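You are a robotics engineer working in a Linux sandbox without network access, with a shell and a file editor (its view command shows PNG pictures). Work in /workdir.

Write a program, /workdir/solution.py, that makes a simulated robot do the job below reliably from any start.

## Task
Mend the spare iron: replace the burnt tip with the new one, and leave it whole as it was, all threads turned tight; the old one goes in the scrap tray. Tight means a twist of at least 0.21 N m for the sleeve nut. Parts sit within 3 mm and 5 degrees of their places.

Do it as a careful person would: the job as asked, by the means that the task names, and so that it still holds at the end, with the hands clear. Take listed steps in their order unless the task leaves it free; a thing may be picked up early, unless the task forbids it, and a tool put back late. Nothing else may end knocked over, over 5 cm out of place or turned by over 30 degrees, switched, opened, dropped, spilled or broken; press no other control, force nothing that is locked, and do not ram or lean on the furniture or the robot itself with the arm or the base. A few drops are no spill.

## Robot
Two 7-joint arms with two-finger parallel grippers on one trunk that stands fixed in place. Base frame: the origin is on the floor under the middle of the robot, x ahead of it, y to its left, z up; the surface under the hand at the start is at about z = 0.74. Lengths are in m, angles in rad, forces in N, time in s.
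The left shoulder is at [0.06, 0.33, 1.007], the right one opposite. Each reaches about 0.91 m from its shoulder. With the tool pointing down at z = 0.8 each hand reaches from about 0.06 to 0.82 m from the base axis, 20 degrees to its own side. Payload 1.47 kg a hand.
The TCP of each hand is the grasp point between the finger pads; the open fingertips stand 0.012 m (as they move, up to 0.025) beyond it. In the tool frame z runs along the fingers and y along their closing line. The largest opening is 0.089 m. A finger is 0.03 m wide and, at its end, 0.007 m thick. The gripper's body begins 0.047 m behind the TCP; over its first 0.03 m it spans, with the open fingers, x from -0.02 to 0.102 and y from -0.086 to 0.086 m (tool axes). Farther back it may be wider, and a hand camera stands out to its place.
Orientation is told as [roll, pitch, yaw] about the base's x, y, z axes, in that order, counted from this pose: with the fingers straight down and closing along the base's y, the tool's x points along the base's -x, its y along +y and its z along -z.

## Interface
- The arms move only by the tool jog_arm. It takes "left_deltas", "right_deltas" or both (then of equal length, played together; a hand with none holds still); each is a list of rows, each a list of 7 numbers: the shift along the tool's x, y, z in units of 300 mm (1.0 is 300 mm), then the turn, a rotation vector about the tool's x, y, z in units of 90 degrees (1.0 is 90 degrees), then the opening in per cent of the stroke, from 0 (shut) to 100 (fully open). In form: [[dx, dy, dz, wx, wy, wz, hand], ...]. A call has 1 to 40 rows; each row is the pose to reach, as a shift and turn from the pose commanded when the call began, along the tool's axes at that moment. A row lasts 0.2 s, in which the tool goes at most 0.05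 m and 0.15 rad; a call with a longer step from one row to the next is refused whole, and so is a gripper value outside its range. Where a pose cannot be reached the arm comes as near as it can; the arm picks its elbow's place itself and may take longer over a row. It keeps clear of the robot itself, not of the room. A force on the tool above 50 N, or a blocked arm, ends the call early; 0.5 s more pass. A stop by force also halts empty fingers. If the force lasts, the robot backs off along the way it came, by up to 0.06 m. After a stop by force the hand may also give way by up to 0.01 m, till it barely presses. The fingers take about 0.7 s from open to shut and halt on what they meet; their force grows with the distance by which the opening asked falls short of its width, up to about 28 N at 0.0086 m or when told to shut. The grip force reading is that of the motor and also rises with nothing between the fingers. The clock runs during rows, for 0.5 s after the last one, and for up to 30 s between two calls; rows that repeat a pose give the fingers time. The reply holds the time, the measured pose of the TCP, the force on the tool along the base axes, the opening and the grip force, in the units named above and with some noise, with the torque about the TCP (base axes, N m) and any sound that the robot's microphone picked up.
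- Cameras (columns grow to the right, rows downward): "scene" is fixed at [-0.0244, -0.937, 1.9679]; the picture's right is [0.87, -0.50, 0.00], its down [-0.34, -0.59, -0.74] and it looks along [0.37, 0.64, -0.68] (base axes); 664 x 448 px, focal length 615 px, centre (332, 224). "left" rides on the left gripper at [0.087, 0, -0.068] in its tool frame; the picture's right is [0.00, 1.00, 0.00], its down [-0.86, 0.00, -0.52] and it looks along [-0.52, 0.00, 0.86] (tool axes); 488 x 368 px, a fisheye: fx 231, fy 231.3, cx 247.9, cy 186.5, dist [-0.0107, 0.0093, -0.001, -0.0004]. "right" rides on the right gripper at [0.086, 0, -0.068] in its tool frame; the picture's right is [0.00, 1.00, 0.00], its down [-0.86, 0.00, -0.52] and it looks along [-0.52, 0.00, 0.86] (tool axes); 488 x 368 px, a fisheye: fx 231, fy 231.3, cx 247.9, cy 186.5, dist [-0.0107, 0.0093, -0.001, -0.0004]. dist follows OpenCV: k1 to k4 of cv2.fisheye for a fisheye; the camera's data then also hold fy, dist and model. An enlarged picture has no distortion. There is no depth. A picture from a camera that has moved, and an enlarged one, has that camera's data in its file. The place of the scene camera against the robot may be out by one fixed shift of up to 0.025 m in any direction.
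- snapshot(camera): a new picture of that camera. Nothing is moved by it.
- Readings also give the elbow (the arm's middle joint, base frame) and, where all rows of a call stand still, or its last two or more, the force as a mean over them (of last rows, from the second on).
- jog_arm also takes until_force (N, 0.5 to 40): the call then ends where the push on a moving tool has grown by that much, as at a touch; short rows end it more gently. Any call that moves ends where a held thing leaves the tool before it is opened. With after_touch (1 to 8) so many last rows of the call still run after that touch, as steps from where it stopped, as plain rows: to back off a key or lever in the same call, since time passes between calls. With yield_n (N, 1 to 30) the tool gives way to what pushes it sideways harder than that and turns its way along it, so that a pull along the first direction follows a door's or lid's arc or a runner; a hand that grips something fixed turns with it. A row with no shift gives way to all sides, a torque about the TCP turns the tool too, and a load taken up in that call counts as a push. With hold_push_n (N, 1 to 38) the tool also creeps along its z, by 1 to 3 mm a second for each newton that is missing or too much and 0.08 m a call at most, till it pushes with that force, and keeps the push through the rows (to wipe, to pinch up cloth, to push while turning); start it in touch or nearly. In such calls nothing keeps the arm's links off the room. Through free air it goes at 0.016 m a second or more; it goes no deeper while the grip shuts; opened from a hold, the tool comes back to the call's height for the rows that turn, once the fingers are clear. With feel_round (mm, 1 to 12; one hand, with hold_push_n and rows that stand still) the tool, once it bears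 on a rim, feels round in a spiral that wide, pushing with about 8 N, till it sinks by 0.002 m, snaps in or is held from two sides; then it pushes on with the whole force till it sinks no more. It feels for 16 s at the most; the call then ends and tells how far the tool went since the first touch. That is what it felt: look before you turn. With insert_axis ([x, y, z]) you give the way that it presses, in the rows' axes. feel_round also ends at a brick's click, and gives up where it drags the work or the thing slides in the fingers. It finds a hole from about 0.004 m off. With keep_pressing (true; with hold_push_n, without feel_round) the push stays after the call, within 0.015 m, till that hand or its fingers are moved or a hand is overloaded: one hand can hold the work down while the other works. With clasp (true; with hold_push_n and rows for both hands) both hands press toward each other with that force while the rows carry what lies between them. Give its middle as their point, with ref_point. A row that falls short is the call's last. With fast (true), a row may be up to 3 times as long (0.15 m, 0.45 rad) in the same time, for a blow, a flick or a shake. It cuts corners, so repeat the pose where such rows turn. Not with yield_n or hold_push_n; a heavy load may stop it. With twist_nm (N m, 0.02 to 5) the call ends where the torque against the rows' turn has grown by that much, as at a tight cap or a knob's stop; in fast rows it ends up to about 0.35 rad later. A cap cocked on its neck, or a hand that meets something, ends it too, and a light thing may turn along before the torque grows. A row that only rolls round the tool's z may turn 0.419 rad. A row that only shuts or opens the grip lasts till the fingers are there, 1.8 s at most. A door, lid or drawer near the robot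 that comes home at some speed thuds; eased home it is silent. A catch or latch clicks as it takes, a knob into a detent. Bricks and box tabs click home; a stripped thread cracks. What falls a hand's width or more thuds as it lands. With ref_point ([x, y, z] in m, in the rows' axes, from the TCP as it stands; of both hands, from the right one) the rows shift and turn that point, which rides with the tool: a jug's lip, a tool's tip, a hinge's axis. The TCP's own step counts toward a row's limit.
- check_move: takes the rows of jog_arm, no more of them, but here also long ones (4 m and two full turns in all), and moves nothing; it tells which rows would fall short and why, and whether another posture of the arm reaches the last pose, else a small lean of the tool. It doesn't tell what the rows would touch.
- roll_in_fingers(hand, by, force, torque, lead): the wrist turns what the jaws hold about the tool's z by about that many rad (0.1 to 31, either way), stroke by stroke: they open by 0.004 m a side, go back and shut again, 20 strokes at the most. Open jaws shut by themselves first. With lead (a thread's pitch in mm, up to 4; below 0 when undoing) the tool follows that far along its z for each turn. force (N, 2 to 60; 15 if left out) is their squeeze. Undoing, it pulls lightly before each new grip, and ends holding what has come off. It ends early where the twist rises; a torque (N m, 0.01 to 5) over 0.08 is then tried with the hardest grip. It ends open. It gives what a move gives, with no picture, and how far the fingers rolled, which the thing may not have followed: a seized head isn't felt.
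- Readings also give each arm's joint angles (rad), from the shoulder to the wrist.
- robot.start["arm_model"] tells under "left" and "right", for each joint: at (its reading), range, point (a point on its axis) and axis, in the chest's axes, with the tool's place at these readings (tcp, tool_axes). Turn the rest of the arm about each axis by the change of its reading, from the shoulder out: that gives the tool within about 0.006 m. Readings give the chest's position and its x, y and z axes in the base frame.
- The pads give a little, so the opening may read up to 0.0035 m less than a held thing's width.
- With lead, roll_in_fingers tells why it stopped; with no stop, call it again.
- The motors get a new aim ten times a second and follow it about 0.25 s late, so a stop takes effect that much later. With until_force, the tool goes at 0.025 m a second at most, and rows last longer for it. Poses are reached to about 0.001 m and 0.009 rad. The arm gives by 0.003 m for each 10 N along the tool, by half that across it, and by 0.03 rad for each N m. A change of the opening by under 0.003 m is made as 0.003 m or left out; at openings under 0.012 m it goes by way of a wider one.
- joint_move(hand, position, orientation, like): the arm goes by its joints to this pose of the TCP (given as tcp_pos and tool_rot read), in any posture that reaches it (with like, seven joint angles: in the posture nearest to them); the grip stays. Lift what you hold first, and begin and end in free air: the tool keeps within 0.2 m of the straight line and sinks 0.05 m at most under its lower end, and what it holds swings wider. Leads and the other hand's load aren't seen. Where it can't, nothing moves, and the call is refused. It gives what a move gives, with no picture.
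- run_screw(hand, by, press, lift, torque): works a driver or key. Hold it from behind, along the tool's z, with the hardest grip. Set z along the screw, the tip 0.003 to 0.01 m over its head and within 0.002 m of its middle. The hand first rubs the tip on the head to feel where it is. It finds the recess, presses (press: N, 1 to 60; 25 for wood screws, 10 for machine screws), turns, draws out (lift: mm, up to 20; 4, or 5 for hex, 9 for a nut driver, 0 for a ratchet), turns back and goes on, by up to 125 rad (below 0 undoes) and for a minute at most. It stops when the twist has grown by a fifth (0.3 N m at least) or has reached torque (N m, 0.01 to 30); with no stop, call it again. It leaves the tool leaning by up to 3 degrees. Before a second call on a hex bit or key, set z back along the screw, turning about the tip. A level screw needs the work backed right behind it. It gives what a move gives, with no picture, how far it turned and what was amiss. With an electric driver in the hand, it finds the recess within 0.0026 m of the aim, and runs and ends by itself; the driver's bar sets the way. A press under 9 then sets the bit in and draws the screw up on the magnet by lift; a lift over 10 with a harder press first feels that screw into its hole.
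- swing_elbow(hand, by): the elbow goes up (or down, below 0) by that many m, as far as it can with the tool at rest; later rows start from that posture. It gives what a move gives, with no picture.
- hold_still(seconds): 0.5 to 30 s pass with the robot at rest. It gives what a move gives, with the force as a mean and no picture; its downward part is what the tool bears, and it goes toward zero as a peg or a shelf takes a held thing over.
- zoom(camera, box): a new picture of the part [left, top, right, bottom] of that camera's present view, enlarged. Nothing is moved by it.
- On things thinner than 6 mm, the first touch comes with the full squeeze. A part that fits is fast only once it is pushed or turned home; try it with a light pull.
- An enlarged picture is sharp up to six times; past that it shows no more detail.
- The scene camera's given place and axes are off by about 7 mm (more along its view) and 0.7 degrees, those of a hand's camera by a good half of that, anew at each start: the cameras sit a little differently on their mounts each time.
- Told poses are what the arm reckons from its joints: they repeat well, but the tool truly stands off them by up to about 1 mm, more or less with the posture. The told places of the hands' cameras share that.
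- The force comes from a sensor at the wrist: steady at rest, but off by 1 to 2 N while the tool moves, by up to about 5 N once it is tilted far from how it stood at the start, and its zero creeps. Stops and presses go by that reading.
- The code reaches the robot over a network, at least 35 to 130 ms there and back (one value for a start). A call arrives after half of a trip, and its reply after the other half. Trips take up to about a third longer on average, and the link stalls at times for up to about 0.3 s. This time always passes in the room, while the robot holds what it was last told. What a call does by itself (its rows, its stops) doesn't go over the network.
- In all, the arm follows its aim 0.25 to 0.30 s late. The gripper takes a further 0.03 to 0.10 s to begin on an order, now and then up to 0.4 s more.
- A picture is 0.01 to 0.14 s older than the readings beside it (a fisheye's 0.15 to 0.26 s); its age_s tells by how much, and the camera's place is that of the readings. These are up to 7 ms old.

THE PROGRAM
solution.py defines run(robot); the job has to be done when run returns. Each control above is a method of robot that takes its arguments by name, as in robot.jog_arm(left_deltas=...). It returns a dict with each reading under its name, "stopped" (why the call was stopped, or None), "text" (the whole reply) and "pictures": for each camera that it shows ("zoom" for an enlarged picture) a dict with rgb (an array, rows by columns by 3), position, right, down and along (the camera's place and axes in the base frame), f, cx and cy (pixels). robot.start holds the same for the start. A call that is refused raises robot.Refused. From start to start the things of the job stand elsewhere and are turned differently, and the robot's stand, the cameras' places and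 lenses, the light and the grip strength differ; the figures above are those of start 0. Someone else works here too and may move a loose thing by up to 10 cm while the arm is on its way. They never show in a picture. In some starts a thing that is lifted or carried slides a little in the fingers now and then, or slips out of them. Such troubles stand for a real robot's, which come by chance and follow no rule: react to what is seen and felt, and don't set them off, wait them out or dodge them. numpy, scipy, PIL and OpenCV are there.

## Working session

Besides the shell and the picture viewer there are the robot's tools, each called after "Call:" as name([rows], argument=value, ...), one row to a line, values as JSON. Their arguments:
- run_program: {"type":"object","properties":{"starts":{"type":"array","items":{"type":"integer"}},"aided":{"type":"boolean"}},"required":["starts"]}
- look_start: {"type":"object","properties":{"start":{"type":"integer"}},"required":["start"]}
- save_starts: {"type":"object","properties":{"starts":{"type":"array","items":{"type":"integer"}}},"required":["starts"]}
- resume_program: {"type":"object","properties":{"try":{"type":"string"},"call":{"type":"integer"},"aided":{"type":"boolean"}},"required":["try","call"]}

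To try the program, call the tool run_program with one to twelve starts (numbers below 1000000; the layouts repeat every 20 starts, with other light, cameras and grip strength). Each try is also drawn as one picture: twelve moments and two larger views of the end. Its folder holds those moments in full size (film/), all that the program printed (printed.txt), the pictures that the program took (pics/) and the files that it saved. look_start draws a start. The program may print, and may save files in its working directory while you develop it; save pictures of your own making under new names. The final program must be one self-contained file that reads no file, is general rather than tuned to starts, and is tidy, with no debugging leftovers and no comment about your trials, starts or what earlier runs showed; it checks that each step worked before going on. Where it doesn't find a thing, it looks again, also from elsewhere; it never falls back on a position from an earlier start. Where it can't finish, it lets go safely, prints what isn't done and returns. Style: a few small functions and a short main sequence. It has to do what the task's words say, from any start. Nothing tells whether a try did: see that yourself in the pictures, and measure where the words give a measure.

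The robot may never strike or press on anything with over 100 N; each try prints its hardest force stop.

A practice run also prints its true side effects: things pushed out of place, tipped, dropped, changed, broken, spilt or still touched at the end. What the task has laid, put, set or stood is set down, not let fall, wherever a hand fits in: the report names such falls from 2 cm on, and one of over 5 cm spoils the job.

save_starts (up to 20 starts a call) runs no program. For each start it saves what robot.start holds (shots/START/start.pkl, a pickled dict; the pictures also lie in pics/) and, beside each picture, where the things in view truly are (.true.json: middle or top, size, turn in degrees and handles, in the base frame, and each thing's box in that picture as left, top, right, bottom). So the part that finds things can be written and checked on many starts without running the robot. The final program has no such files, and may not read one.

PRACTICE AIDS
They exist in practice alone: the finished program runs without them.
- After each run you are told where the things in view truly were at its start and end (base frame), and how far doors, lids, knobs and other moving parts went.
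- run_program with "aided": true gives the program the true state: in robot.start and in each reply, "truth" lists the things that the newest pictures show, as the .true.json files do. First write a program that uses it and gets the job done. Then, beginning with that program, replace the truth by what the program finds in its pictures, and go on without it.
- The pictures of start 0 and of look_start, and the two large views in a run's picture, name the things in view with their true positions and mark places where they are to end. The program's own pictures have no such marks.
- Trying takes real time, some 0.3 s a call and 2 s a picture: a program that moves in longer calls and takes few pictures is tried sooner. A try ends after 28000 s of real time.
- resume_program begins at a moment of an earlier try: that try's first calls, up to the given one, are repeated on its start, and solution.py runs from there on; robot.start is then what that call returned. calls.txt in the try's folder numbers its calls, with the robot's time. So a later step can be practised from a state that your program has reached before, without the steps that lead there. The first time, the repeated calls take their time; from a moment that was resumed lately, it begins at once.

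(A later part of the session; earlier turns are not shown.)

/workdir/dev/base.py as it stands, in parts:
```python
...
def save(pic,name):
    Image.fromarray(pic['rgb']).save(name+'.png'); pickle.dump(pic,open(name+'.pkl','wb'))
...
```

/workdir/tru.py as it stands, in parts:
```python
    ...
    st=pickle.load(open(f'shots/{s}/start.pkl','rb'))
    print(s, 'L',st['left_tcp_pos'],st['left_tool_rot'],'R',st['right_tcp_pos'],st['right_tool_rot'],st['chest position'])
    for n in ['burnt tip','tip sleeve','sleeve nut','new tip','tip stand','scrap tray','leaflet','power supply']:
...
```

Call:
run_program(starts=[0,4,5,8,11,15,17,18], aided=true)

```text
start 0: the program ran to its end; ended at 28 s after 28 calls; force stops 0; side effects: none; picture: runs/009_start0/film.png
truly, at the start (base frame, m): new tip middle [0.552, -0.034, 0.783], turned -87.0 degrees; tip sleeve middle [0.505, 0.04, 0.851], turned -90.0 degrees; sleeve nut middle [0.505, 0.04, 0.829], turned -90.0 degrees; burnt tip middle [0.505, 0.04, 0.861], turned -90.0 degrees; scrap tray top [0.47, 0.178, 0.744], turned -90.0 degrees; scrap tray middle [0.47, 0.178, 0.753], turned -90.0 degrees; power supply switch middle [0.578, -0.23, 0.782], turned to -12.0 degrees (shut -12.0, open 12.0); black plug middle [0.518, -0.259, 0.746], turned -90.0 degrees; tip stand middle [0.592, -0.031, 0.751], turned 3.0 degrees; black test lead middle [0.416, -0.29, 0.743]; power supply middle [0.65, -0.278, 0.792], turned -90.0 degrees; black plug middle [0.524, -0.321, 0.746], turned -90.0 degrees; red plug middle [0.525, -0.382, 0.746], turned -90.0 degrees; red test lead middle [0.417, -0.412, 0.743]; leaflet middle [0.792, 0.052, 0.873], turned -89.0 degrees
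truly, at the end (base frame, m): new tip middle [0.552, -0.034, 0.783], turned -87.0 degrees; tip sleeve middle [0.505, 0.04, 0.851], turned -90.0 degrees; sleeve nut middle [0.505, 0.04, 0.829], turned -90.0 degrees; burnt tip middle [0.505, 0.04, 0.861], turned -90.0 degrees; scrap tray top [0.47, 0.178, 0.744], turned -90.0 degrees; scrap tray middle [0.47, 0.178, 0.753], turned -90.0 degrees; tip stand middle [0.592, -0.031, 0.751], turned 3.0 degrees; leaflet middle [0.792, 0.052, 0.873], turned -89.0 degrees; power supply switch middle [0.578, -0.23, 0.782], turned to -12.0 degrees (shut -12.0, open 12.0)
truly, parts that move: power supply switch turns from -12 (shut) to 12 (open) degrees: -12 at the start, -12 to -12 on the way, -12 at the end

start 4: the program ran to its end; ended at 29 s after 28 calls; force stops 0; side effects: none; picture: runs/009_start4/film.png
truly, at the start (base frame, m): new tip middle [0.3, 0.02, 0.783], turned -75.0 degrees; tip sleeve middle [0.455, 0.09, 0.851], turned -90.0 degrees; sleeve nut middle [0.455, 0.09, 0.829], turned -90.0 degrees; burnt tip middle [0.455, 0.09, 0.861], turned -90.0 degrees; scrap tray top [0.545, 0.049, 0.744], turned -108.0 degrees; power supply switch middle [0.528, -0.18, 0.782], turned to -12.0 degrees (shut -12.0, open 12.0); tip stand middle [0.339, 0.031, 0.751], turned 15.0 degrees; black plug middle [0.468, -0.209, 0.746], turned -90.0 degrees; black test lead middle [0.366, -0.24, 0.743]; scrap tray middle [0.545, 0.049, 0.753], turned -108.0 degrees; power supply middle [0.6, -0.228, 0.792], turned -90.0 degrees; black plug middle [0.474, -0.271, 0.746], turned -90.0 degrees; red plug middle [0.475, -0.332, 0.746], turned -90.0 degrees; leaflet middle [0.745, 0.073, 0.873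], turned -87.0 degrees; red test lead middle [0.367, -0.362, 0.743]
truly, at the end (base frame, m): new tip middle [0.3, 0.02, 0.783], turned -75.0 degrees; tip sleeve middle [0.455, 0.09, 0.851], turned -90.0 degrees; sleeve nut middle [0.455, 0.09, 0.829], turned -90.0 degrees; burnt tip middle [0.455, 0.09, 0.861], turned -90.0 degrees; scrap tray top [0.545, 0.049, 0.744], turned -108.0 degrees; scrap tray middle [0.545, 0.049, 0.753], turned -108.0 degrees; leaflet middle [0.745, 0.073, 0.873], turned -87.0 degrees; power supply switch middle [0.528, -0.18, 0.782], turned to -12.0 degrees (shut -12.0, open 12.0); tip stand middle [0.339, 0.031, 0.751], turned 15.0 degrees; power supply middle [0.6, -0.228, 0.792], turned -90.0 degrees; black plug middle [0.468, -0.209, 0.746], turned -90.0 degrees; black plug middle [0.474, -0.271, 0.746], turned -90.0 degrees; black test lead middle [0.366, -0.24, 0.743]; red plug middle [0.475, -0.332, 0.746], turned -90.0 degrees
truly, parts that move: power supply switch turns from -12 (shut) to 12 (open) degrees: -12 at the start, -12 to -12 on the way, -12 at the end

start 5: the program ran to its end; ended at 27 s after 28 calls; force stops 0; side effects: none; picture: runs/009_start5/film.png
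truly, at the start (base frame, m): new tip middle [0.503, -0.061, 0.783], turned -63.0 degrees; tip sleeve middle [0.455, 0.04, 0.851], turned -90.0 degrees; sleeve nut middle [0.455, 0.04, 0.829], turned -90.0 degrees; burnt tip middle [0.455, 0.04, 0.861], turned -90.0 degrees; scrap tray top [0.359, 0.029, 0.744], turned -173.0 degrees; power supply switch middle [0.528, -0.229, 0.782], turned to -12.0 degrees (shut -12.0, open 12.0); black plug middle [0.468, -0.259, 0.746], turned -90.0 degrees; power supply middle [0.6, -0.278, 0.792], turned -90.0 degrees; black test lead middle [0.367, -0.29, 0.743]; black plug middle [0.474, -0.321, 0.746], turned -90.0 degrees; tip stand middle [0.538, -0.043, 0.751], turned 27.0 degrees; red plug middle [0.475, -0.382, 0.746], turned -90.0 degrees; scrap tray middle [0.359, 0.029, 0.753], turned -173.0 degrees; red test lead middle [0.367, -0.412, 0.743]; red plug middle [0.467, -0.444, 0.746], turned -90.0 degrees; test box middle [0.605, -0.475, 0.801], turned -90.0 degrees
truly, at the end (base frame, m): new tip middle [0.503, -0.061, 0.783], turned -63.0 degrees; tip sleeve middle [0.455, 0.04, 0.851], turned -90.0 degrees; sleeve nut middle [0.455, 0.04, 0.829], turned -90.0 degrees; burnt tip middle [0.455, 0.04, 0.861], turned -90.0 degrees; scrap tray top [0.359, 0.029, 0.744], turned -173.0 degrees; scrap tray middle [0.359, 0.029, 0.753], turned -173.0 degrees; tip stand middle [0.538, -0.043, 0.751], turned 27.0 degrees; power supply switch middle [0.528, -0.229, 0.782], turned to -12.0 degrees (shut -12.0, open 12.0); black plug middle [0.468, -0.259, 0.746], turned -90.0 degrees; black test lead middle [0.367, -0.29, 0.743]; leaflet middle [0.747, 0.05, 0.873], turned -91.0 degrees; black plug middle [0.474,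 -0.321, 0.746], turned -90.0 degrees; power supply middle [0.6, -0.278, 0.792], turned -90.0 degrees
truly, parts that move: power supply switch turns from -12 (shut) to 12 (open) degrees: -12 at the start, -12 to -12 on the way, -12 at the end

start 8: the program ran to its end; ended at 31 s after 28 calls; force stops 0; side effects: none; picture: runs/009_start8/film.png
truly, at the start (base frame, m): new tip middle [0.398, -0.126, 0.783], turned -108.0 degrees; tip sleeve middle [0.455, -0.06, 0.851], turned -90.0 degrees; sleeve nut middle [0.455, -0.06, 0.829], turned -90.0 degrees; burnt tip middle [0.455, -0.06, 0.861], turned -90.0 degrees; scrap tray top [0.42, 0.078, 0.744], turned -90.0 degrees; tip stand middle [0.436, -0.139, 0.751], turned -18.0 degrees; power supply switch middle [0.528, -0.329, 0.782], turned to -12.0 degrees (shut -12.0, open 12.0); scrap tray middle [0.42, 0.078, 0.753], turned -90.0 degrees; black test lead middle [0.367, -0.39, 0.743]; black plug middle [0.468, -0.359, 0.746], turned -90.0 degrees
truly, at the end (base frame, m): new tip middle [0.398, -0.126, 0.783], turned -108.0 degrees; tip sleeve middle [0.455, -0.06, 0.851], turned -90.0 degrees; sleeve nut middle [0.455, -0.06, 0.829], turned -90.0 degrees; burnt tip middle [0.455, -0.06, 0.861], turned -90.0 degrees; scrap tray top [0.42, 0.078, 0.744], turned -90.0 degrees; scrap tray middle [0.42, 0.078, 0.753], turned -90.0 degrees; tip stand middle [0.436, -0.139, 0.751], turned -18.0 degrees; leaflet middle [0.701, -0.064, 0.873], turned -89.0 degrees; power supply switch middle [0.528, -0.329, 0.782], turned to -12.0 degrees (shut -12.0, open 12.0)
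truly, parts that move: power supply switch turns from -12 (shut) to 12 (open) degrees: -12 at the start, -12 to -12 on the way, -12 at the end

start 11: the program ran to its end; ended at 30 s after 28 calls; force stops 0; side effects: none; picture: runs/009_start11/film.png
truly, at the start (base frame, m): new tip middle [0.549, -0.198, 0.783], turned -60.0 degrees; tip sleeve middle [0.505, -0.06, 0.851], turned -90.0 degrees; sleeve nut middle [0.505, -0.06, 0.829], turned -90.0 degrees; burnt tip middle [0.505, -0.06, 0.861], turned -90.0 degrees; scrap tray top [0.424, -0.075, 0.744], turned -167.0 degrees; black test lead middle [0.417, -0.39, 0.743]; power supply switch middle [0.578, -0.329, 0.782], turned to -12.0 degrees (shut -12.0, open 12.0); black plug middle [0.518, -0.359, 0.746], turned -90.0 degrees; scrap tray middle [0.424, -0.075, 0.753], turned -167.0 degrees; black plug middle [0.524, -0.421, 0.746], turned -90.0 degrees; tip stand middle [0.583, -0.178, 0.751], turned 30.0 degrees; red test lead middle [0.417, -0.512, 0.743]; power supply middle [0.65, -0.378, 0.792], turned -90.0 degrees; red plug middle [0.525, -0.482, 0.746], turned -90.0 degrees
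truly, at the end (base frame, m): new tip middle [0.549, -0.198, 0.783], turned -60.0 degrees; tip sleeve middle [0.505, -0.06, 0.851], turned -90.0 degrees; sleeve nut middle [0.505, -0.06, 0.829], turned -90.0 degrees; burnt tip middle [0.505, -0.06, 0.861], turned -90.0 degrees; scrap tray top [0.424, -0.075, 0.744], turned -167.0 degrees; scrap tray middle [0.424, -0.075, 0.753], turned -167.0 degrees; tip stand middle [0.583, -0.178, 0.751], turned 30.0 degrees; power supply switch middle [0.578, -0.329, 0.782], turned to -12.0 degrees (shut -12.0, open 12.0); black plug middle [0.518, -0.359, 0.746], turned -90.0 degrees; black test lead middle [0.417, -0.39, 0.743]; leaflet middle [0.8, -0.047, 0.873], turned -91.0 degrees; black plug middle [0.524, -0.421, 0.746], turned -90.0 degrees; power supply middle [0.65, -0.378, 0.792], turned -90.0 degrees
truly, parts that move: power supply switch turns from -12 (shut) to 12 (open) degrees: -12 at the start, -12 to -12 on the way, -12 at the end

start 15: the program ran to its end; ended at 30 s after 28 calls; force stops 0; side effects: none; picture: runs/009_start15/film.png
truly, at the start (base frame, m): new tip middle [0.548, -0.153, 0.783], turned -12.0 degrees; tip sleeve middle [0.506, 0.067, 0.851], turned -45.0 degrees; sleeve nut middle [0.506, 0.067, 0.829], turned -45.0 degrees; burnt tip middle [0.506, 0.067, 0.861], turned -45.0 degrees; scrap tray top [0.383, 0.14, 0.744], turned -45.0 degrees; tip stand middle [0.556, -0.114, 0.751], turned 78.0 degrees; scrap tray middle [0.383, 0.14, 0.753], turned -45.0 degrees; black test lead middle [0.677, -0.229, 0.743]; black plug middle [0.726, -0.135, 0.746], turned -45.0 degrees; leaflet middle [0.648, 0.198, 0.873], turned -52.0 degrees
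truly, at the end (base frame, m): new tip middle [0.548, -0.153, 0.783], turned -12.0 degrees; tip sleeve middle [0.506, 0.067, 0.851], turned -45.0 degrees; sleeve nut middle [0.506, 0.067, 0.829], turned -45.0 degrees; burnt tip middle [0.506, 0.067, 0.861], turned -45.0 degrees; scrap tray top [0.383, 0.14, 0.744], turned -45.0 degrees; scrap tray middle [0.383, 0.14, 0.753], turned -45.0 degrees; leaflet middle [0.648, 0.198, 0.873], turned -52.0 degrees; tip stand middle [0.556, -0.114, 0.751], turned 78.0 degrees; door lever middle [0.503, 0.731, 1.021], turned to -0.0 degrees (shut 0.0, open 40.0); power supply switch middle [0.748, -0.072, 0.782], turned to -12.0 degrees (shut -12.0, open 12.0)
truly, parts that move: door lever turns from 0 (shut) to 40 (open) degrees: -0 at the start, -0 to -0 on the way, -0 at the end; power supply switch turns from -12 (shut) to 12 (open) degrees: -12 at the start, -12 to -12 on the way, -12 at the end

start 17: the program ran to its end; ended at 30 s after 28 calls; force stops 0; side effects: none; picture: runs/009_start17/film.png
truly, at the start (base frame, m): new tip middle [0.274, -0.118, 0.783], turned -63.0 degrees; tip sleeve middle [0.405, 0.04, 0.851], turned -90.0 degrees; sleeve nut middle [0.405, 0.04, 0.829], turned -90.0 degrees; burnt tip middle [0.405, 0.04, 0.861], turned -90.0 degrees; scrap tray top [0.37, 0.178, 0.744], turned -90.0 degrees; leaflet middle [0.574, 0.04, 0.873], turned -85.0 degrees; scrap tray middle [0.37, 0.178, 0.753], turned -90.0 degrees; power supply switch middle [0.478, -0.229, 0.782], turned to -12.0 degrees (shut -12.0, open 12.0); tip stand middle [0.309, -0.1, 0.751], turned 27.0 degrees; black plug middle [0.418, -0.259, 0.746], turned -90.0 degrees; power supply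 middle [0.55, -0.278, 0.792], turned -90.0 degrees
truly, at the end (base frame, m): new tip middle [0.274, -0.118, 0.783], turned -63.0 degrees; tip sleeve middle [0.405, 0.04, 0.851], turned -90.0 degrees; sleeve nut middle [0.405, 0.04, 0.829], turned -90.0 degrees; burnt tip middle [0.405, 0.04, 0.861], turned -90.0 degrees; scrap tray top [0.37, 0.178, 0.744], turned -90.0 degrees; scrap tray middle [0.37, 0.178, 0.753], turned -90.0 degrees; leaflet middle [0.574, 0.04, 0.873], turned -85.0 degrees; tip stand middle [0.309, -0.1, 0.751], turned 27.0 degrees; power supply switch middle [0.478, -0.229, 0.782], turned to -12.0 degrees (shut -12.0, open 12.0)
truly, parts that move: power supply switch turns from -12 (shut) to 12 (open) degrees: -12 at the start, -12 to -12 on the way, -12 at the end

start 18: the program ran to its end; ended at 29 s after 28 calls; force stops 0; side effects: none; picture: runs/009_start18/film.png
truly, at the start (base frame, m): new tip middle [0.319, -0.109, 0.783], turned -90.0 degrees; tip sleeve middle [0.405, -0.01, 0.851], turned -90.0 degrees; sleeve nut middle [0.405, -0.01, 0.829], turned -90.0 degrees; burnt tip middle [0.405, -0.01, 0.861], turned -90.0 degrees; scrap tray top [0.37, 0.128, 0.744], turned -90.0 degrees; scrap tray middle [0.37, 0.128, 0.753], turned -90.0 degrees; leaflet middle [0.632, -0.003, 0.873], turned -86.0 degrees; tip stand middle [0.359, -0.109, 0.751], turned 0.0 degrees; power supply switch middle [0.478, -0.279, 0.782], turned to -12.0 degrees (shut -12.0, open 12.0); black plug middle [0.418, -0.309, 0.746], turned -90.0 degrees; power supply middle [0.55, -0.328, 0.792], turned -90.0 degrees
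truly, at the end (base frame, m): new tip middle [0.319, -0.109, 0.783], turned -90.0 degrees; tip sleeve middle [0.405, -0.01, 0.851], turned -90.0 degrees; sleeve nut middle [0.405, -0.01, 0.829], turned -90.0 degrees; burnt tip middle [0.405, -0.01, 0.861], turned -90.0 degrees; scrap tray top [0.37, 0.128, 0.744], turned -90.0 degrees; scrap tray middle [0.37, 0.128, 0.753], turned -90.0 degrees; tip stand middle [0.359, -0.109, 0.751], turned 0.0 degrees; leaflet middle [0.632, -0.003, 0.873], turned -86.0 degrees; power supply switch middle [0.478, -0.279, 0.782], turned to -12.0 degrees (shut -12.0, open 12.0)
truly, parts that move: power supply switch turns from -12 (shut) to 12 (open) degrees: -12 at the start, -12 to -12 on the way, -12 at the end
```

```bash
cd /workdir; ls runs
```

```text
002_start0
003_start0
004_start0
005_start0
006_start0
007_start0
009_start0
009_start11
009_start15
009_start17
009_start18
009_start4
009_start5
009_start8
```

```bash
cd /workdir; cat > grid.py <<'E'
import sys,glob
from PIL import Image, ImageDraw
c=int(sys.argv[1]); w=int(sys.argv[2]); ps=[]
for f in sys.argv[3:]: ps+=sorted(glob.glob(f))
n=len(ps); r=(n+c-1)//c
ims=[]
for p in ps:
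    a=Image.open(p).convert('RGB')
    if a.width==488: a=a.rotate(180)
    a=a.resize((w,int(a.height*w/a.width)),Image.LANCZOS)
    ImageDraw.Draw(a).text((4,4),p.replace('runs/','').replace('start','s').replace('.png',''),fill=(255,255,0)); ims.append(a)
h=max(a.height for a in ims)
im=Image.new('RGB',((w+2)*c,(h+2)*r))
for i,a in enumerate(ims): im.paste(a,((w+2)*(i%c),(h+2)*(i//c)))
im.save('/workdir/v.png')
E
python3 grid.py 6 300 'runs/009*/i0.png' 'runs/009*/i2.png' 'runs/009*/t0z.png'
```

```text
(no output)
```

View /workdir/v.png

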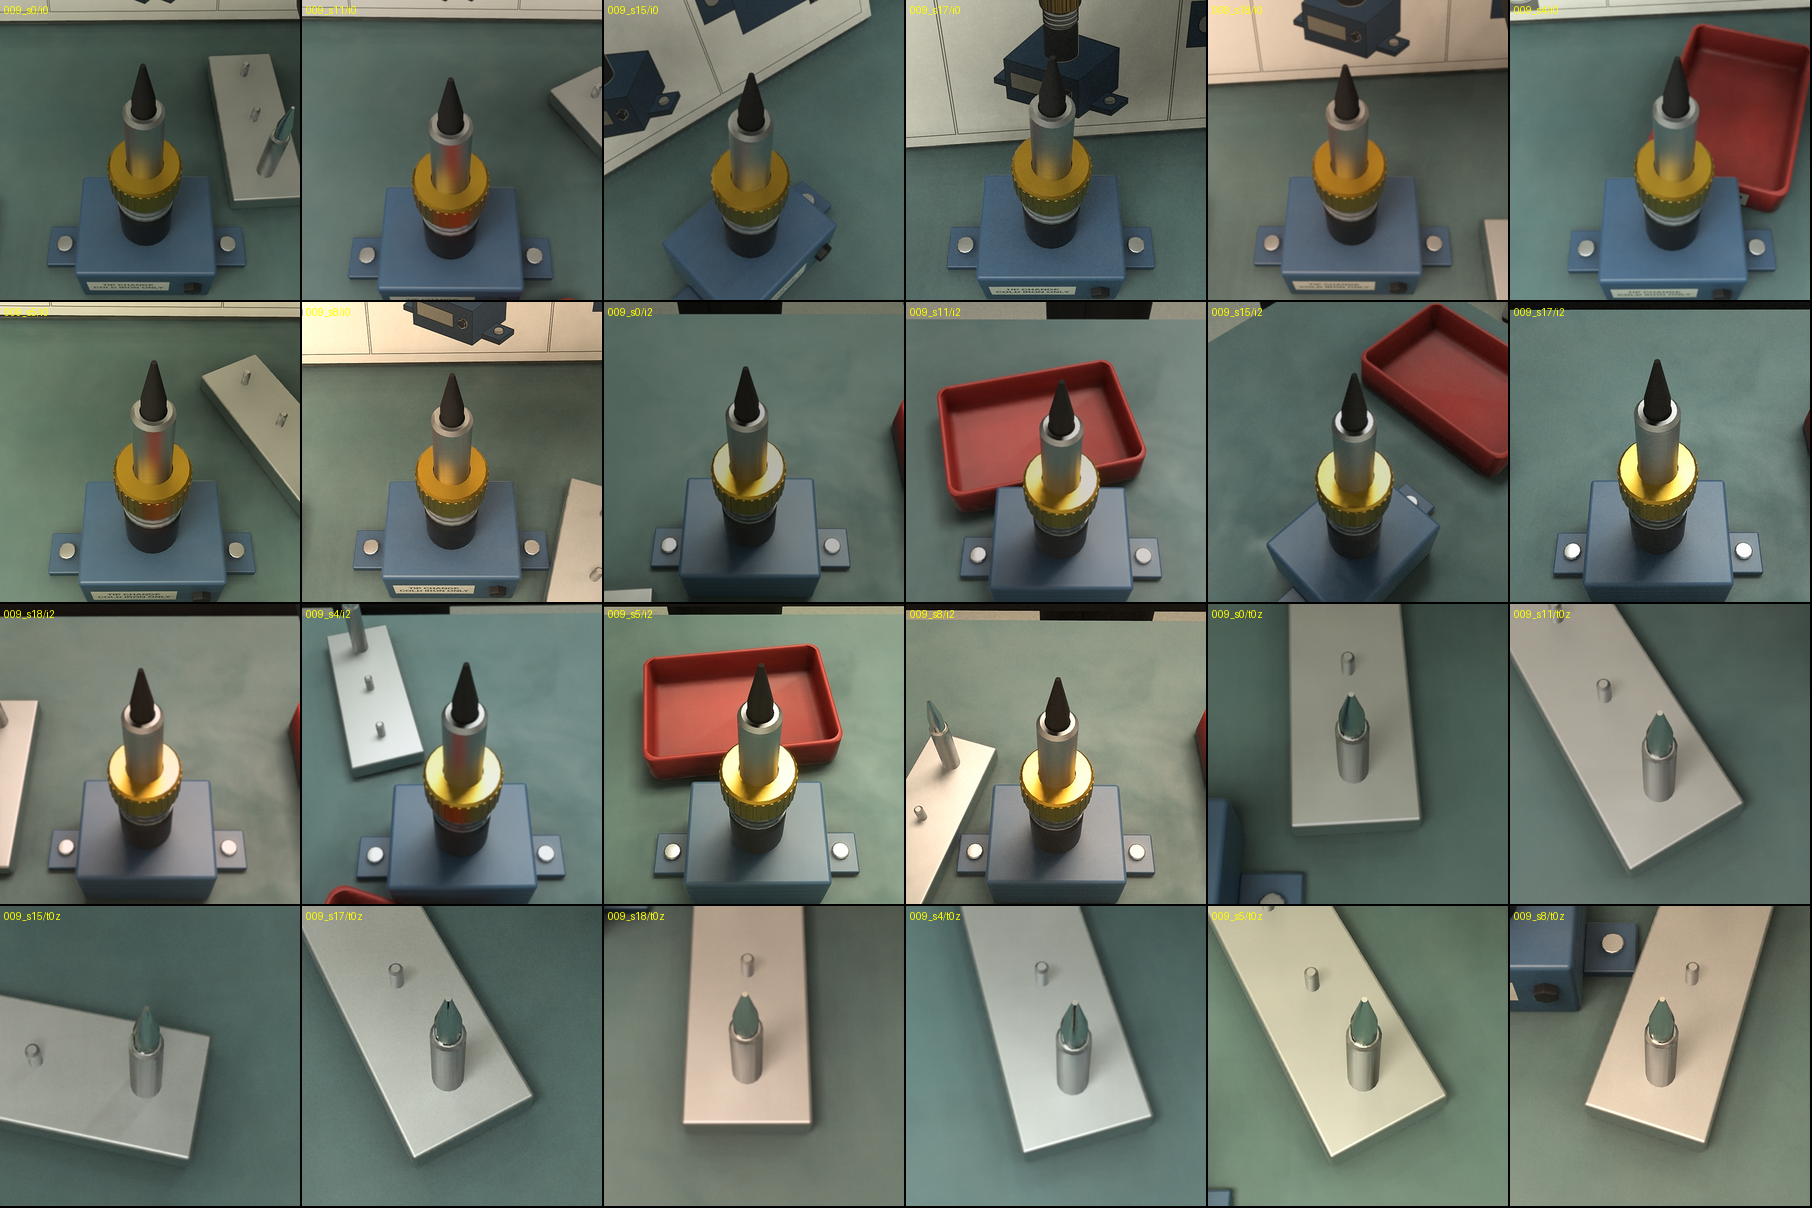

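```bash
cd /workdir; cat > dev/vis.py <<'E'
import cv2
import numpy as np
from scipy.optimize import least_squares
from scipy.spatial.transform import Rotation
TABLE=0.74
UP=np.array([0,0,1.])
def unit(v): return v/np.maximum(np.linalg.norm(v,axis=-1,keepdims=True),1e-12)
def grid(*axes): return np.stack(np.meshgrid(*axes,indexing='ij'),-1).reshape(-1,len(axes))
def span(half,step):
    n=int(round(half/step)); return np.arange(-n,n+1)*step
class View:
    def __init__(self,pic,fix):
        self.pic,self.fix=pic,fix
        self.told=np.array([pic['right'],pic['down'],pic['along']],float)
        self.fisheye=pic.get('model')=='fisheye'
        self.light=np.log(cv2.GaussianBlur(pic['rgb'].astype(np.float32),(0,0),0.8 if self.fisheye else 1.2)+12)
        gx,gy=(cv2.Sobel(self.light,cv2.CV_32F,*d,scale=1/8) for d in ((1,0),(0,1)))
        field=((gx+1j*gy)**2).mean(2)
        self.field=field
        self.edges=(field/(np.abs(field)+0.02**2)).astype(np.complex64)
    @property
    def axes(self): return Rotation.from_rotvec(self.fix[3:]).as_matrix()@self.told
    @property
    def place(self): return self.pic['position']+self.fix[:3]@self.told
    def project(self,points):
        q=(points-self.place)@self.axes.T
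        p=self.pic
        if self.fisheye:
            r=np.hypot(q[...,0],q[...,1])+1e-9
            t=np.arctan2(r,q[...,2])
            s=t*(1+sum(k*t**(2*i+2) for i,k in enumerate(p['dist'])))/r
        else: s=1/np.maximum(q[...,2],1e-3)
        return p['cx']+p['f']*s*q[...,0]+1j*(p['cy']+p.get('fy',p['f'])*s*q[...,1])
    def sample(self,image,points,outside=0):
        uv=self.project(points)
        u,v=np.floor(uv.real).astype(int),np.floor(uv.imag).astype(int)
        h,w=image.shape[:2]
        out=image[np.clip(v,0,h-1),np.clip(u,0,w-1)]
        out[(u<0)|(u>=w)|(v<0)|(v>=h)]=outside
        return out
    def match(self,points,tangents,shifts):
        t=self.project(points+1e-4*tangents)-self.project(points)
        normal2=-(t/np.maximum(np.abs(t),1e-12))**2
        return (self.sample(self.edges,points+shifts[:,None])*normal2.conj()).real.mean(1)

def outline(profile,foot,axis,eye,gap=0.0015):
    """profile: (h, r) mm from bottom axis outward to top."""
    prof=np.array(profile,float)/1000
    rel=eye-foot; hc=rel@axis; e1=rel-hc*axis; d=np.linalg.norm(e1)+1e-9; e1=e1/d; e2=np.cross(axis,e1)
    P,T=[],[]
    seg=np.diff(prof,axis=0)
    def facing(i,h,r,phi): return seg[i,0]*(d*np.cos(phi)-r)-seg[i,1]*(hc-h)>0
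    for i,(dh,dr) in enumerate(seg):
        if dh>0:
            for s in (np.arange(round(dh/gap))+0.5)/max(round(dh/gap),1):
                h,r=prof[i]+s*seg[i]
                c=(r+dr/dh*(hc-h))/d
                if abs(c)<1:
                    for sg in (-1,1):
                        o=c*e1+sg*np.sqrt(1-c*c)*e2
                        P.append(foot+h*axis+r*o); T.append(dh*axis+dr*o)
        if i:
            h,r=prof[i]
            for phi in np.linspace(-np.pi,np.pi,int(2*np.pi*r/gap),endpoint=False):
                a,b=facing(i-1,h,r,phi),facing(i,h,r,phi)
                convex=seg[i-1,1]*seg[i,0]-seg[i-1,0]*seg[i,1]>0
                if (a or b) if convex else (a and b):
                    P.append(foot+h*axis+r*(np.cos(phi)*e1+np.sin(phi)*e2)); T.append(-np.sin(phi)*e1+np.cos(phi)*e2)
    return np.array(P),unit(np.array(T))
def draw(view,P,img=None,col=(255,0,0),s=2):
    if img is None: img=cv2.resize(view.pic['rgb'],None,fx=s,fy=s,interpolation=cv2.INTER_CUBIC)
    for z in view.project(P): cv2.circle(img,(int(z.real*s),int(z.imag*s)),1,col,-1)
    return img
E
cat > t1.py <<'E'
import sys,pickle; sys.path.insert(0,'dev')
from vis import *
from scipy.optimize import minimize
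def load(s,n,run='009'): return pickle.load(open(f'runs/{run}_start{s}/{n}.pkl','rb'))
def tr(p,n): return [t for t in p['truth'] if t['name']==n and 'centre' in t][0]
def iron(p): 
    return [(-8.5,0),(-8.5,15),(5,15),(6.3,13.8),(6.3,7.3),(39.5,7.3),(41,6.3),(41,4.5),(43,4.5),(62,0.7),(62,0)]
def find(v,prof,foot,half,step,zhalf=0):
    P,T=outline(prof,foot,UP,v.place)
    sh=grid(span(half,step),span(half,step),span(zhalf,step))
    sc=v.match(P,T,sh); return foot+sh[sc.argmax()],sc.max()
def calib(vs,fix,guess,prof):
    seen=[]
    for v in vs:
        f,s=find(v,prof,guess,0.012,0.0005)
        ray=unit(f-v.place)
        P,T=outline(prof,f,UP,v.place)
        g=grid(span(.001,.0002),span(.001,.0002),span(.008,.001)); sh=g@np.array([[1,0,0],[0,1,0],ray])
        sc=v.match(P,T,sh); f=f+sh[sc.argmax()]
        seen.append((f-v.place)@v.axes.T); print('   ',f.round(4),round(s,2),sc.max().round(2))
    def res(x):
        fix[:]=x[2:]; out=[x[2:5]/0.004,x[5:]/0.007]
        for v,q in zip(vs,seen):
            e=(np.array([x[0],x[1],0.83])-v.place)@v.axes.T-q; r=unit(q)
            out.append((e-0.85*(e@r)*r)/0.0002)
        return np.concatenate(out)
    r=least_squares(res,np.r_[guess[:2],np.zeros(6)],x_scale=1e-3); res(r.x)
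    return r.x[:2],r.fun[6:]*0.2
if __name__=='__main__':
  ims=[]; out={}
  for s in [0,4,5,8,11,15,17,18]:
    fix=np.zeros(6); vs=[View(load(s,n),fix) for n in ['i_hi','i0','i1','i2','i3']]
    t=np.array(tr(vs[1].pic,'sleeve nut')['centre']); t[2]=0.83
    xy,r=calib(vs,fix,t,iron(0))
    print(s,((xy-t[:2])*1000).round(2),(fix*1000).round(1),np.abs(r).max().round(2)); out[s]=(xy,fix.copy())
    if s in(0,17):
      for v in vs[1:4:2]: ims.append(draw(v,outline(iron(0),np.r_[xy,.83],UP,v.place)[0])[100:900,250:750])
  cv2.imwrite('v.png',np.hstack(ims)[::-1,::-1,::-1]); pickle.dump(out,open('cal.pkl','wb'))
E
python3 t1.py
```

```text
    [0.5097 0.0413 0.8281] 0.68 0.72
    [0.5107 0.0422 0.8257] 0.62 0.75
    [0.5074 0.0354 0.8257] 0.58 0.72
    [0.4999 0.0387 0.8248] 0.63 0.74
    [0.5034 0.0459 0.8248] 0.62 0.72
0 [0.48 0.43] [-3.  -2.2 -6.1  0.2 -6.5 -5.1] 0.34
    [0.4523 0.0847 0.8366] 0.7 0.73
    [0.4531 0.0859 0.8343] 0.59 0.68
    [0.4491 0.0918 0.8343] 0.56 0.68
    [0.4559 0.0956 0.8343] 0.59 0.69
    [0.4595 0.0892 0.8343] 0.61 0.68
4 [-0.6   0.63] [ 3.6 -1.   4.7 -0.4 -8.2 -3.7] 0.33
    [0.4544 0.0388 0.8338] 0.7 0.73
    [0.454  0.0395 0.8335] 0.61 0.72
    [0.4527 0.0403 0.8326] 0.58 0.71
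    [0.4561 0.0426 0.8352] 0.64 0.72
    [0.4562 0.0414 0.8326] 0.64 0.73
5 [-0.51  0.98] [ 1.  -1.2  3.1 -2.4 -4.  -2.3] 0.37
    [ 0.4587 -0.0603  0.8234] 0.67 0.74
    [ 0.4588 -0.0605  0.823 ] 0.52 0.75
    [ 0.4535 -0.0647  0.823 ] 0.51 0.74
    [ 0.4496 -0.0595  0.823 ] 0.52 0.75
    [ 0.4547 -0.0556  0.823 ] 0.47 0.72
8 [-0.84 -0.04] [ 0.9 -0.1 -8.1 -1.   2.   1.5] 0.11
    [ 0.5026 -0.0595  0.8252] 0.72 0.74
    [ 0.5017 -0.0593  0.8282] 0.71 0.75
    [ 0.5028 -0.0562  0.8282] 0.69 0.71
    [ 0.5061 -0.0575  0.8282] 0.73 0.74
    [ 0.5047 -0.0609  0.8274] 0.71 0.74
11 [-1.19  1.45] [ 0.9  3.2 -1.1 -1.1 -0.3  0. ] 0.35
    [0.5025 0.0682 0.8309] 0.69 0.71
    [0.503  0.0673 0.83  ] 0.66 0.67
    [0.5059 0.0682 0.8291] 0.68 0.7
    [0.5072 0.066  0.83  ] 0.71 0.72
    [0.504  0.0648 0.83  ] 0.67 0.68
15 [-0.99 -0.3 ] [0.1 1.4 1.  1.8 5.3 3.3] 0.22
    [0.4035 0.0417 0.8366] 0.63 0.7
    [0.4037 0.0415 0.8352] 0.49 0.69
    [0.4055 0.0421 0.8352] 0.5 0.7
    [0.4065 0.04   0.8361] 0.55 0.74
    [0.4042 0.0402 0.8343] 0.53 0.73
17 [-0.17  0.83] [-0.4 -1.2  5.2 -3.1  1.4  0.7] 0.19
    [ 0.4103 -0.0081  0.8243] 0.68 0.7
    [ 0.4102 -0.0074  0.8248] 0.62 0.69
    [ 0.4073 -0.0165  0.8248] 0.57 0.67
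    [ 0.3986 -0.0138  0.8257] 0.64 0.72
    [ 0.4012 -0.0038  0.8231] 0.62 0.71
18 [-0.77 -0.61] [-3.8 -2.6 -7.6  0.8 -3.7 -3.5] 0.28
```

View /workdir/v.png

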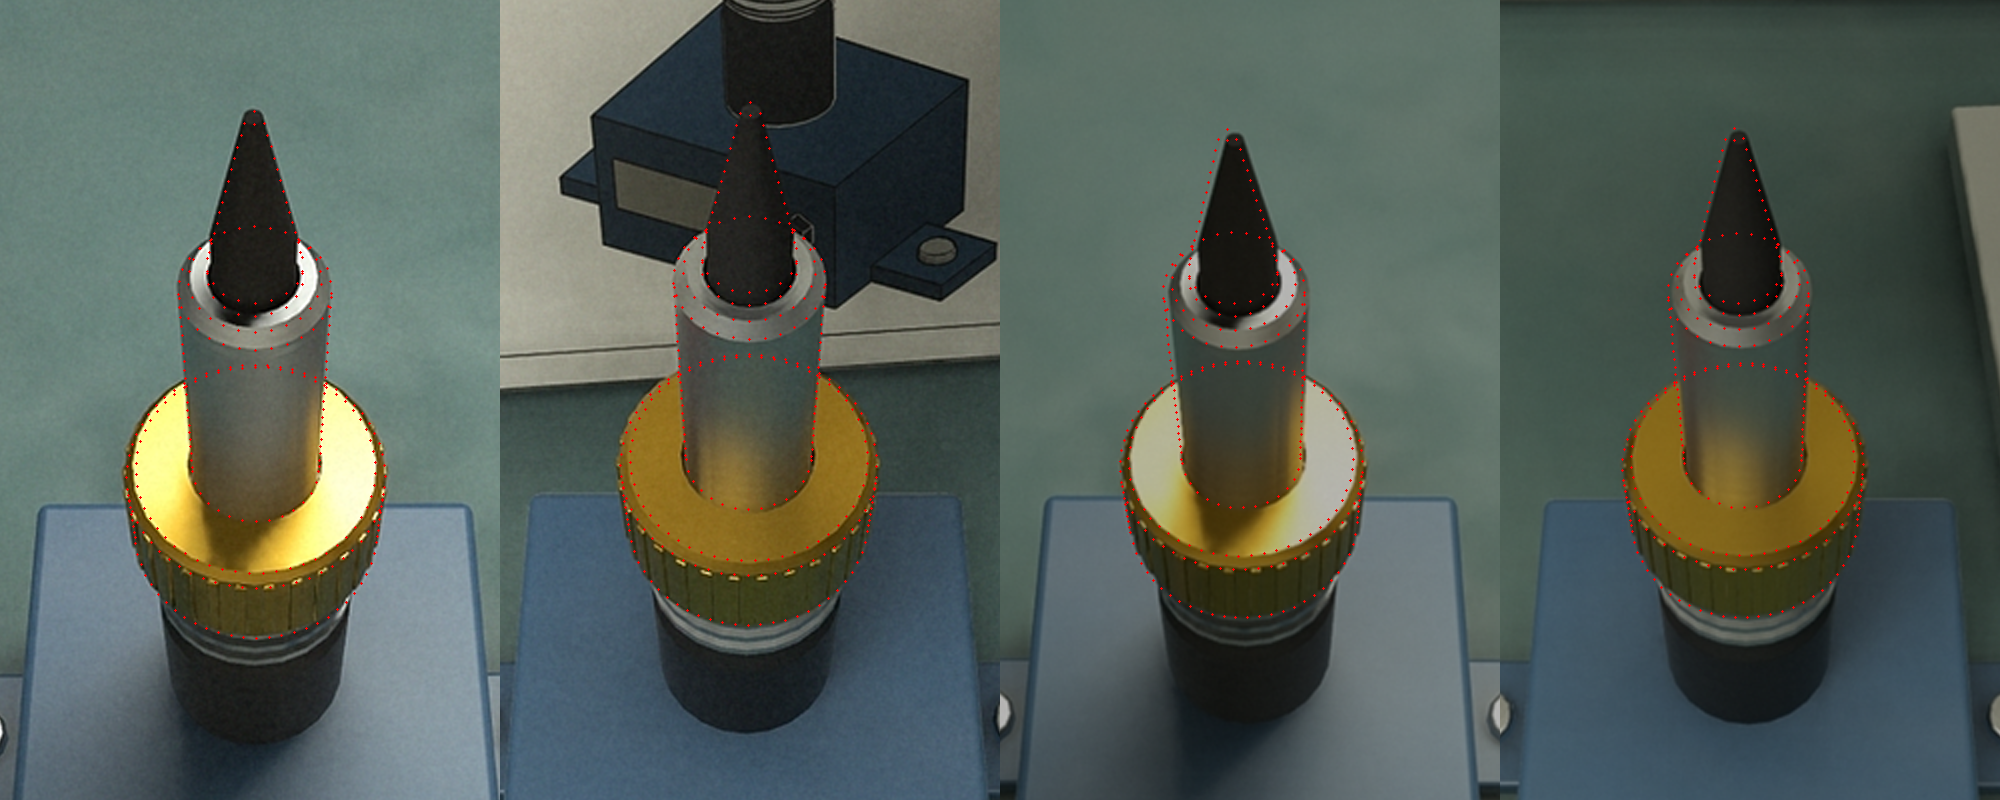

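```bash
cd /workdir; cat > t2.py <<'E'
from t1 import *
cal=pickle.load(open('cal.pkl','rb')); xy,fix=cal[0]
TIP=[(0,0),(0,5.5),(37,5.5),(37.7,4.5),(43,4.5),(62,0.7),(62,0)]
SLEEVE=[(0,0),(0,9),(2,9),(2,7.3),(39.5,7.3),(41,6.3),(41,4.9),(38,4.9)]
NUT=[(0,0),(0,15),(13.5,15),(14.8,13.8),(14.8,7.7),(11,7.7)]
HEATER=[(-9,0),(-9,9),(0,9),(0,2.8),(32,2.8),(34,1.5),(34,0)]
ims=[]
for n,prof,foot in [('c6',TIP,[*xy,.83]),('c2',SLEEVE,[*xy,.83]),('c5',SLEEVE,[.405,-.03,.74]),('c1',NUT,[.405,.04,.74]),('c9',HEATER,[*xy,.83]),('c8',TIP,[*xy,.893])]:
    v=View(load(0,n,'004'),fix)
    f,s=find(v,prof,np.array(foot),0.003,0.0002); print(n,((f-foot)*1000).round(1),s)
    im=draw(v,outline(prof,f,UP,v.place)[0]); c=int(v.project(f).real*2)
    ims.append(im[:,c-160:c+160])
cv2.imwrite('v.png',np.hstack(ims)[::-1,::-1,::-1])
E
python3 t2.py
```

```text
c6 [-0.2  0.2  0. ] 0.5969237500398765
c2 [-0.2  0.4  0. ] 0.6155565299595027
c5 [-0.8  0.2  0. ] 0.5594406210243686
c1 [0.4 0.  0. ] 0.8568911214520676
c9 [-1.   0.4  0. ] 0.6791730881523775
c8 [-2.  -0.4  0. ] 0.5711956963386784
```

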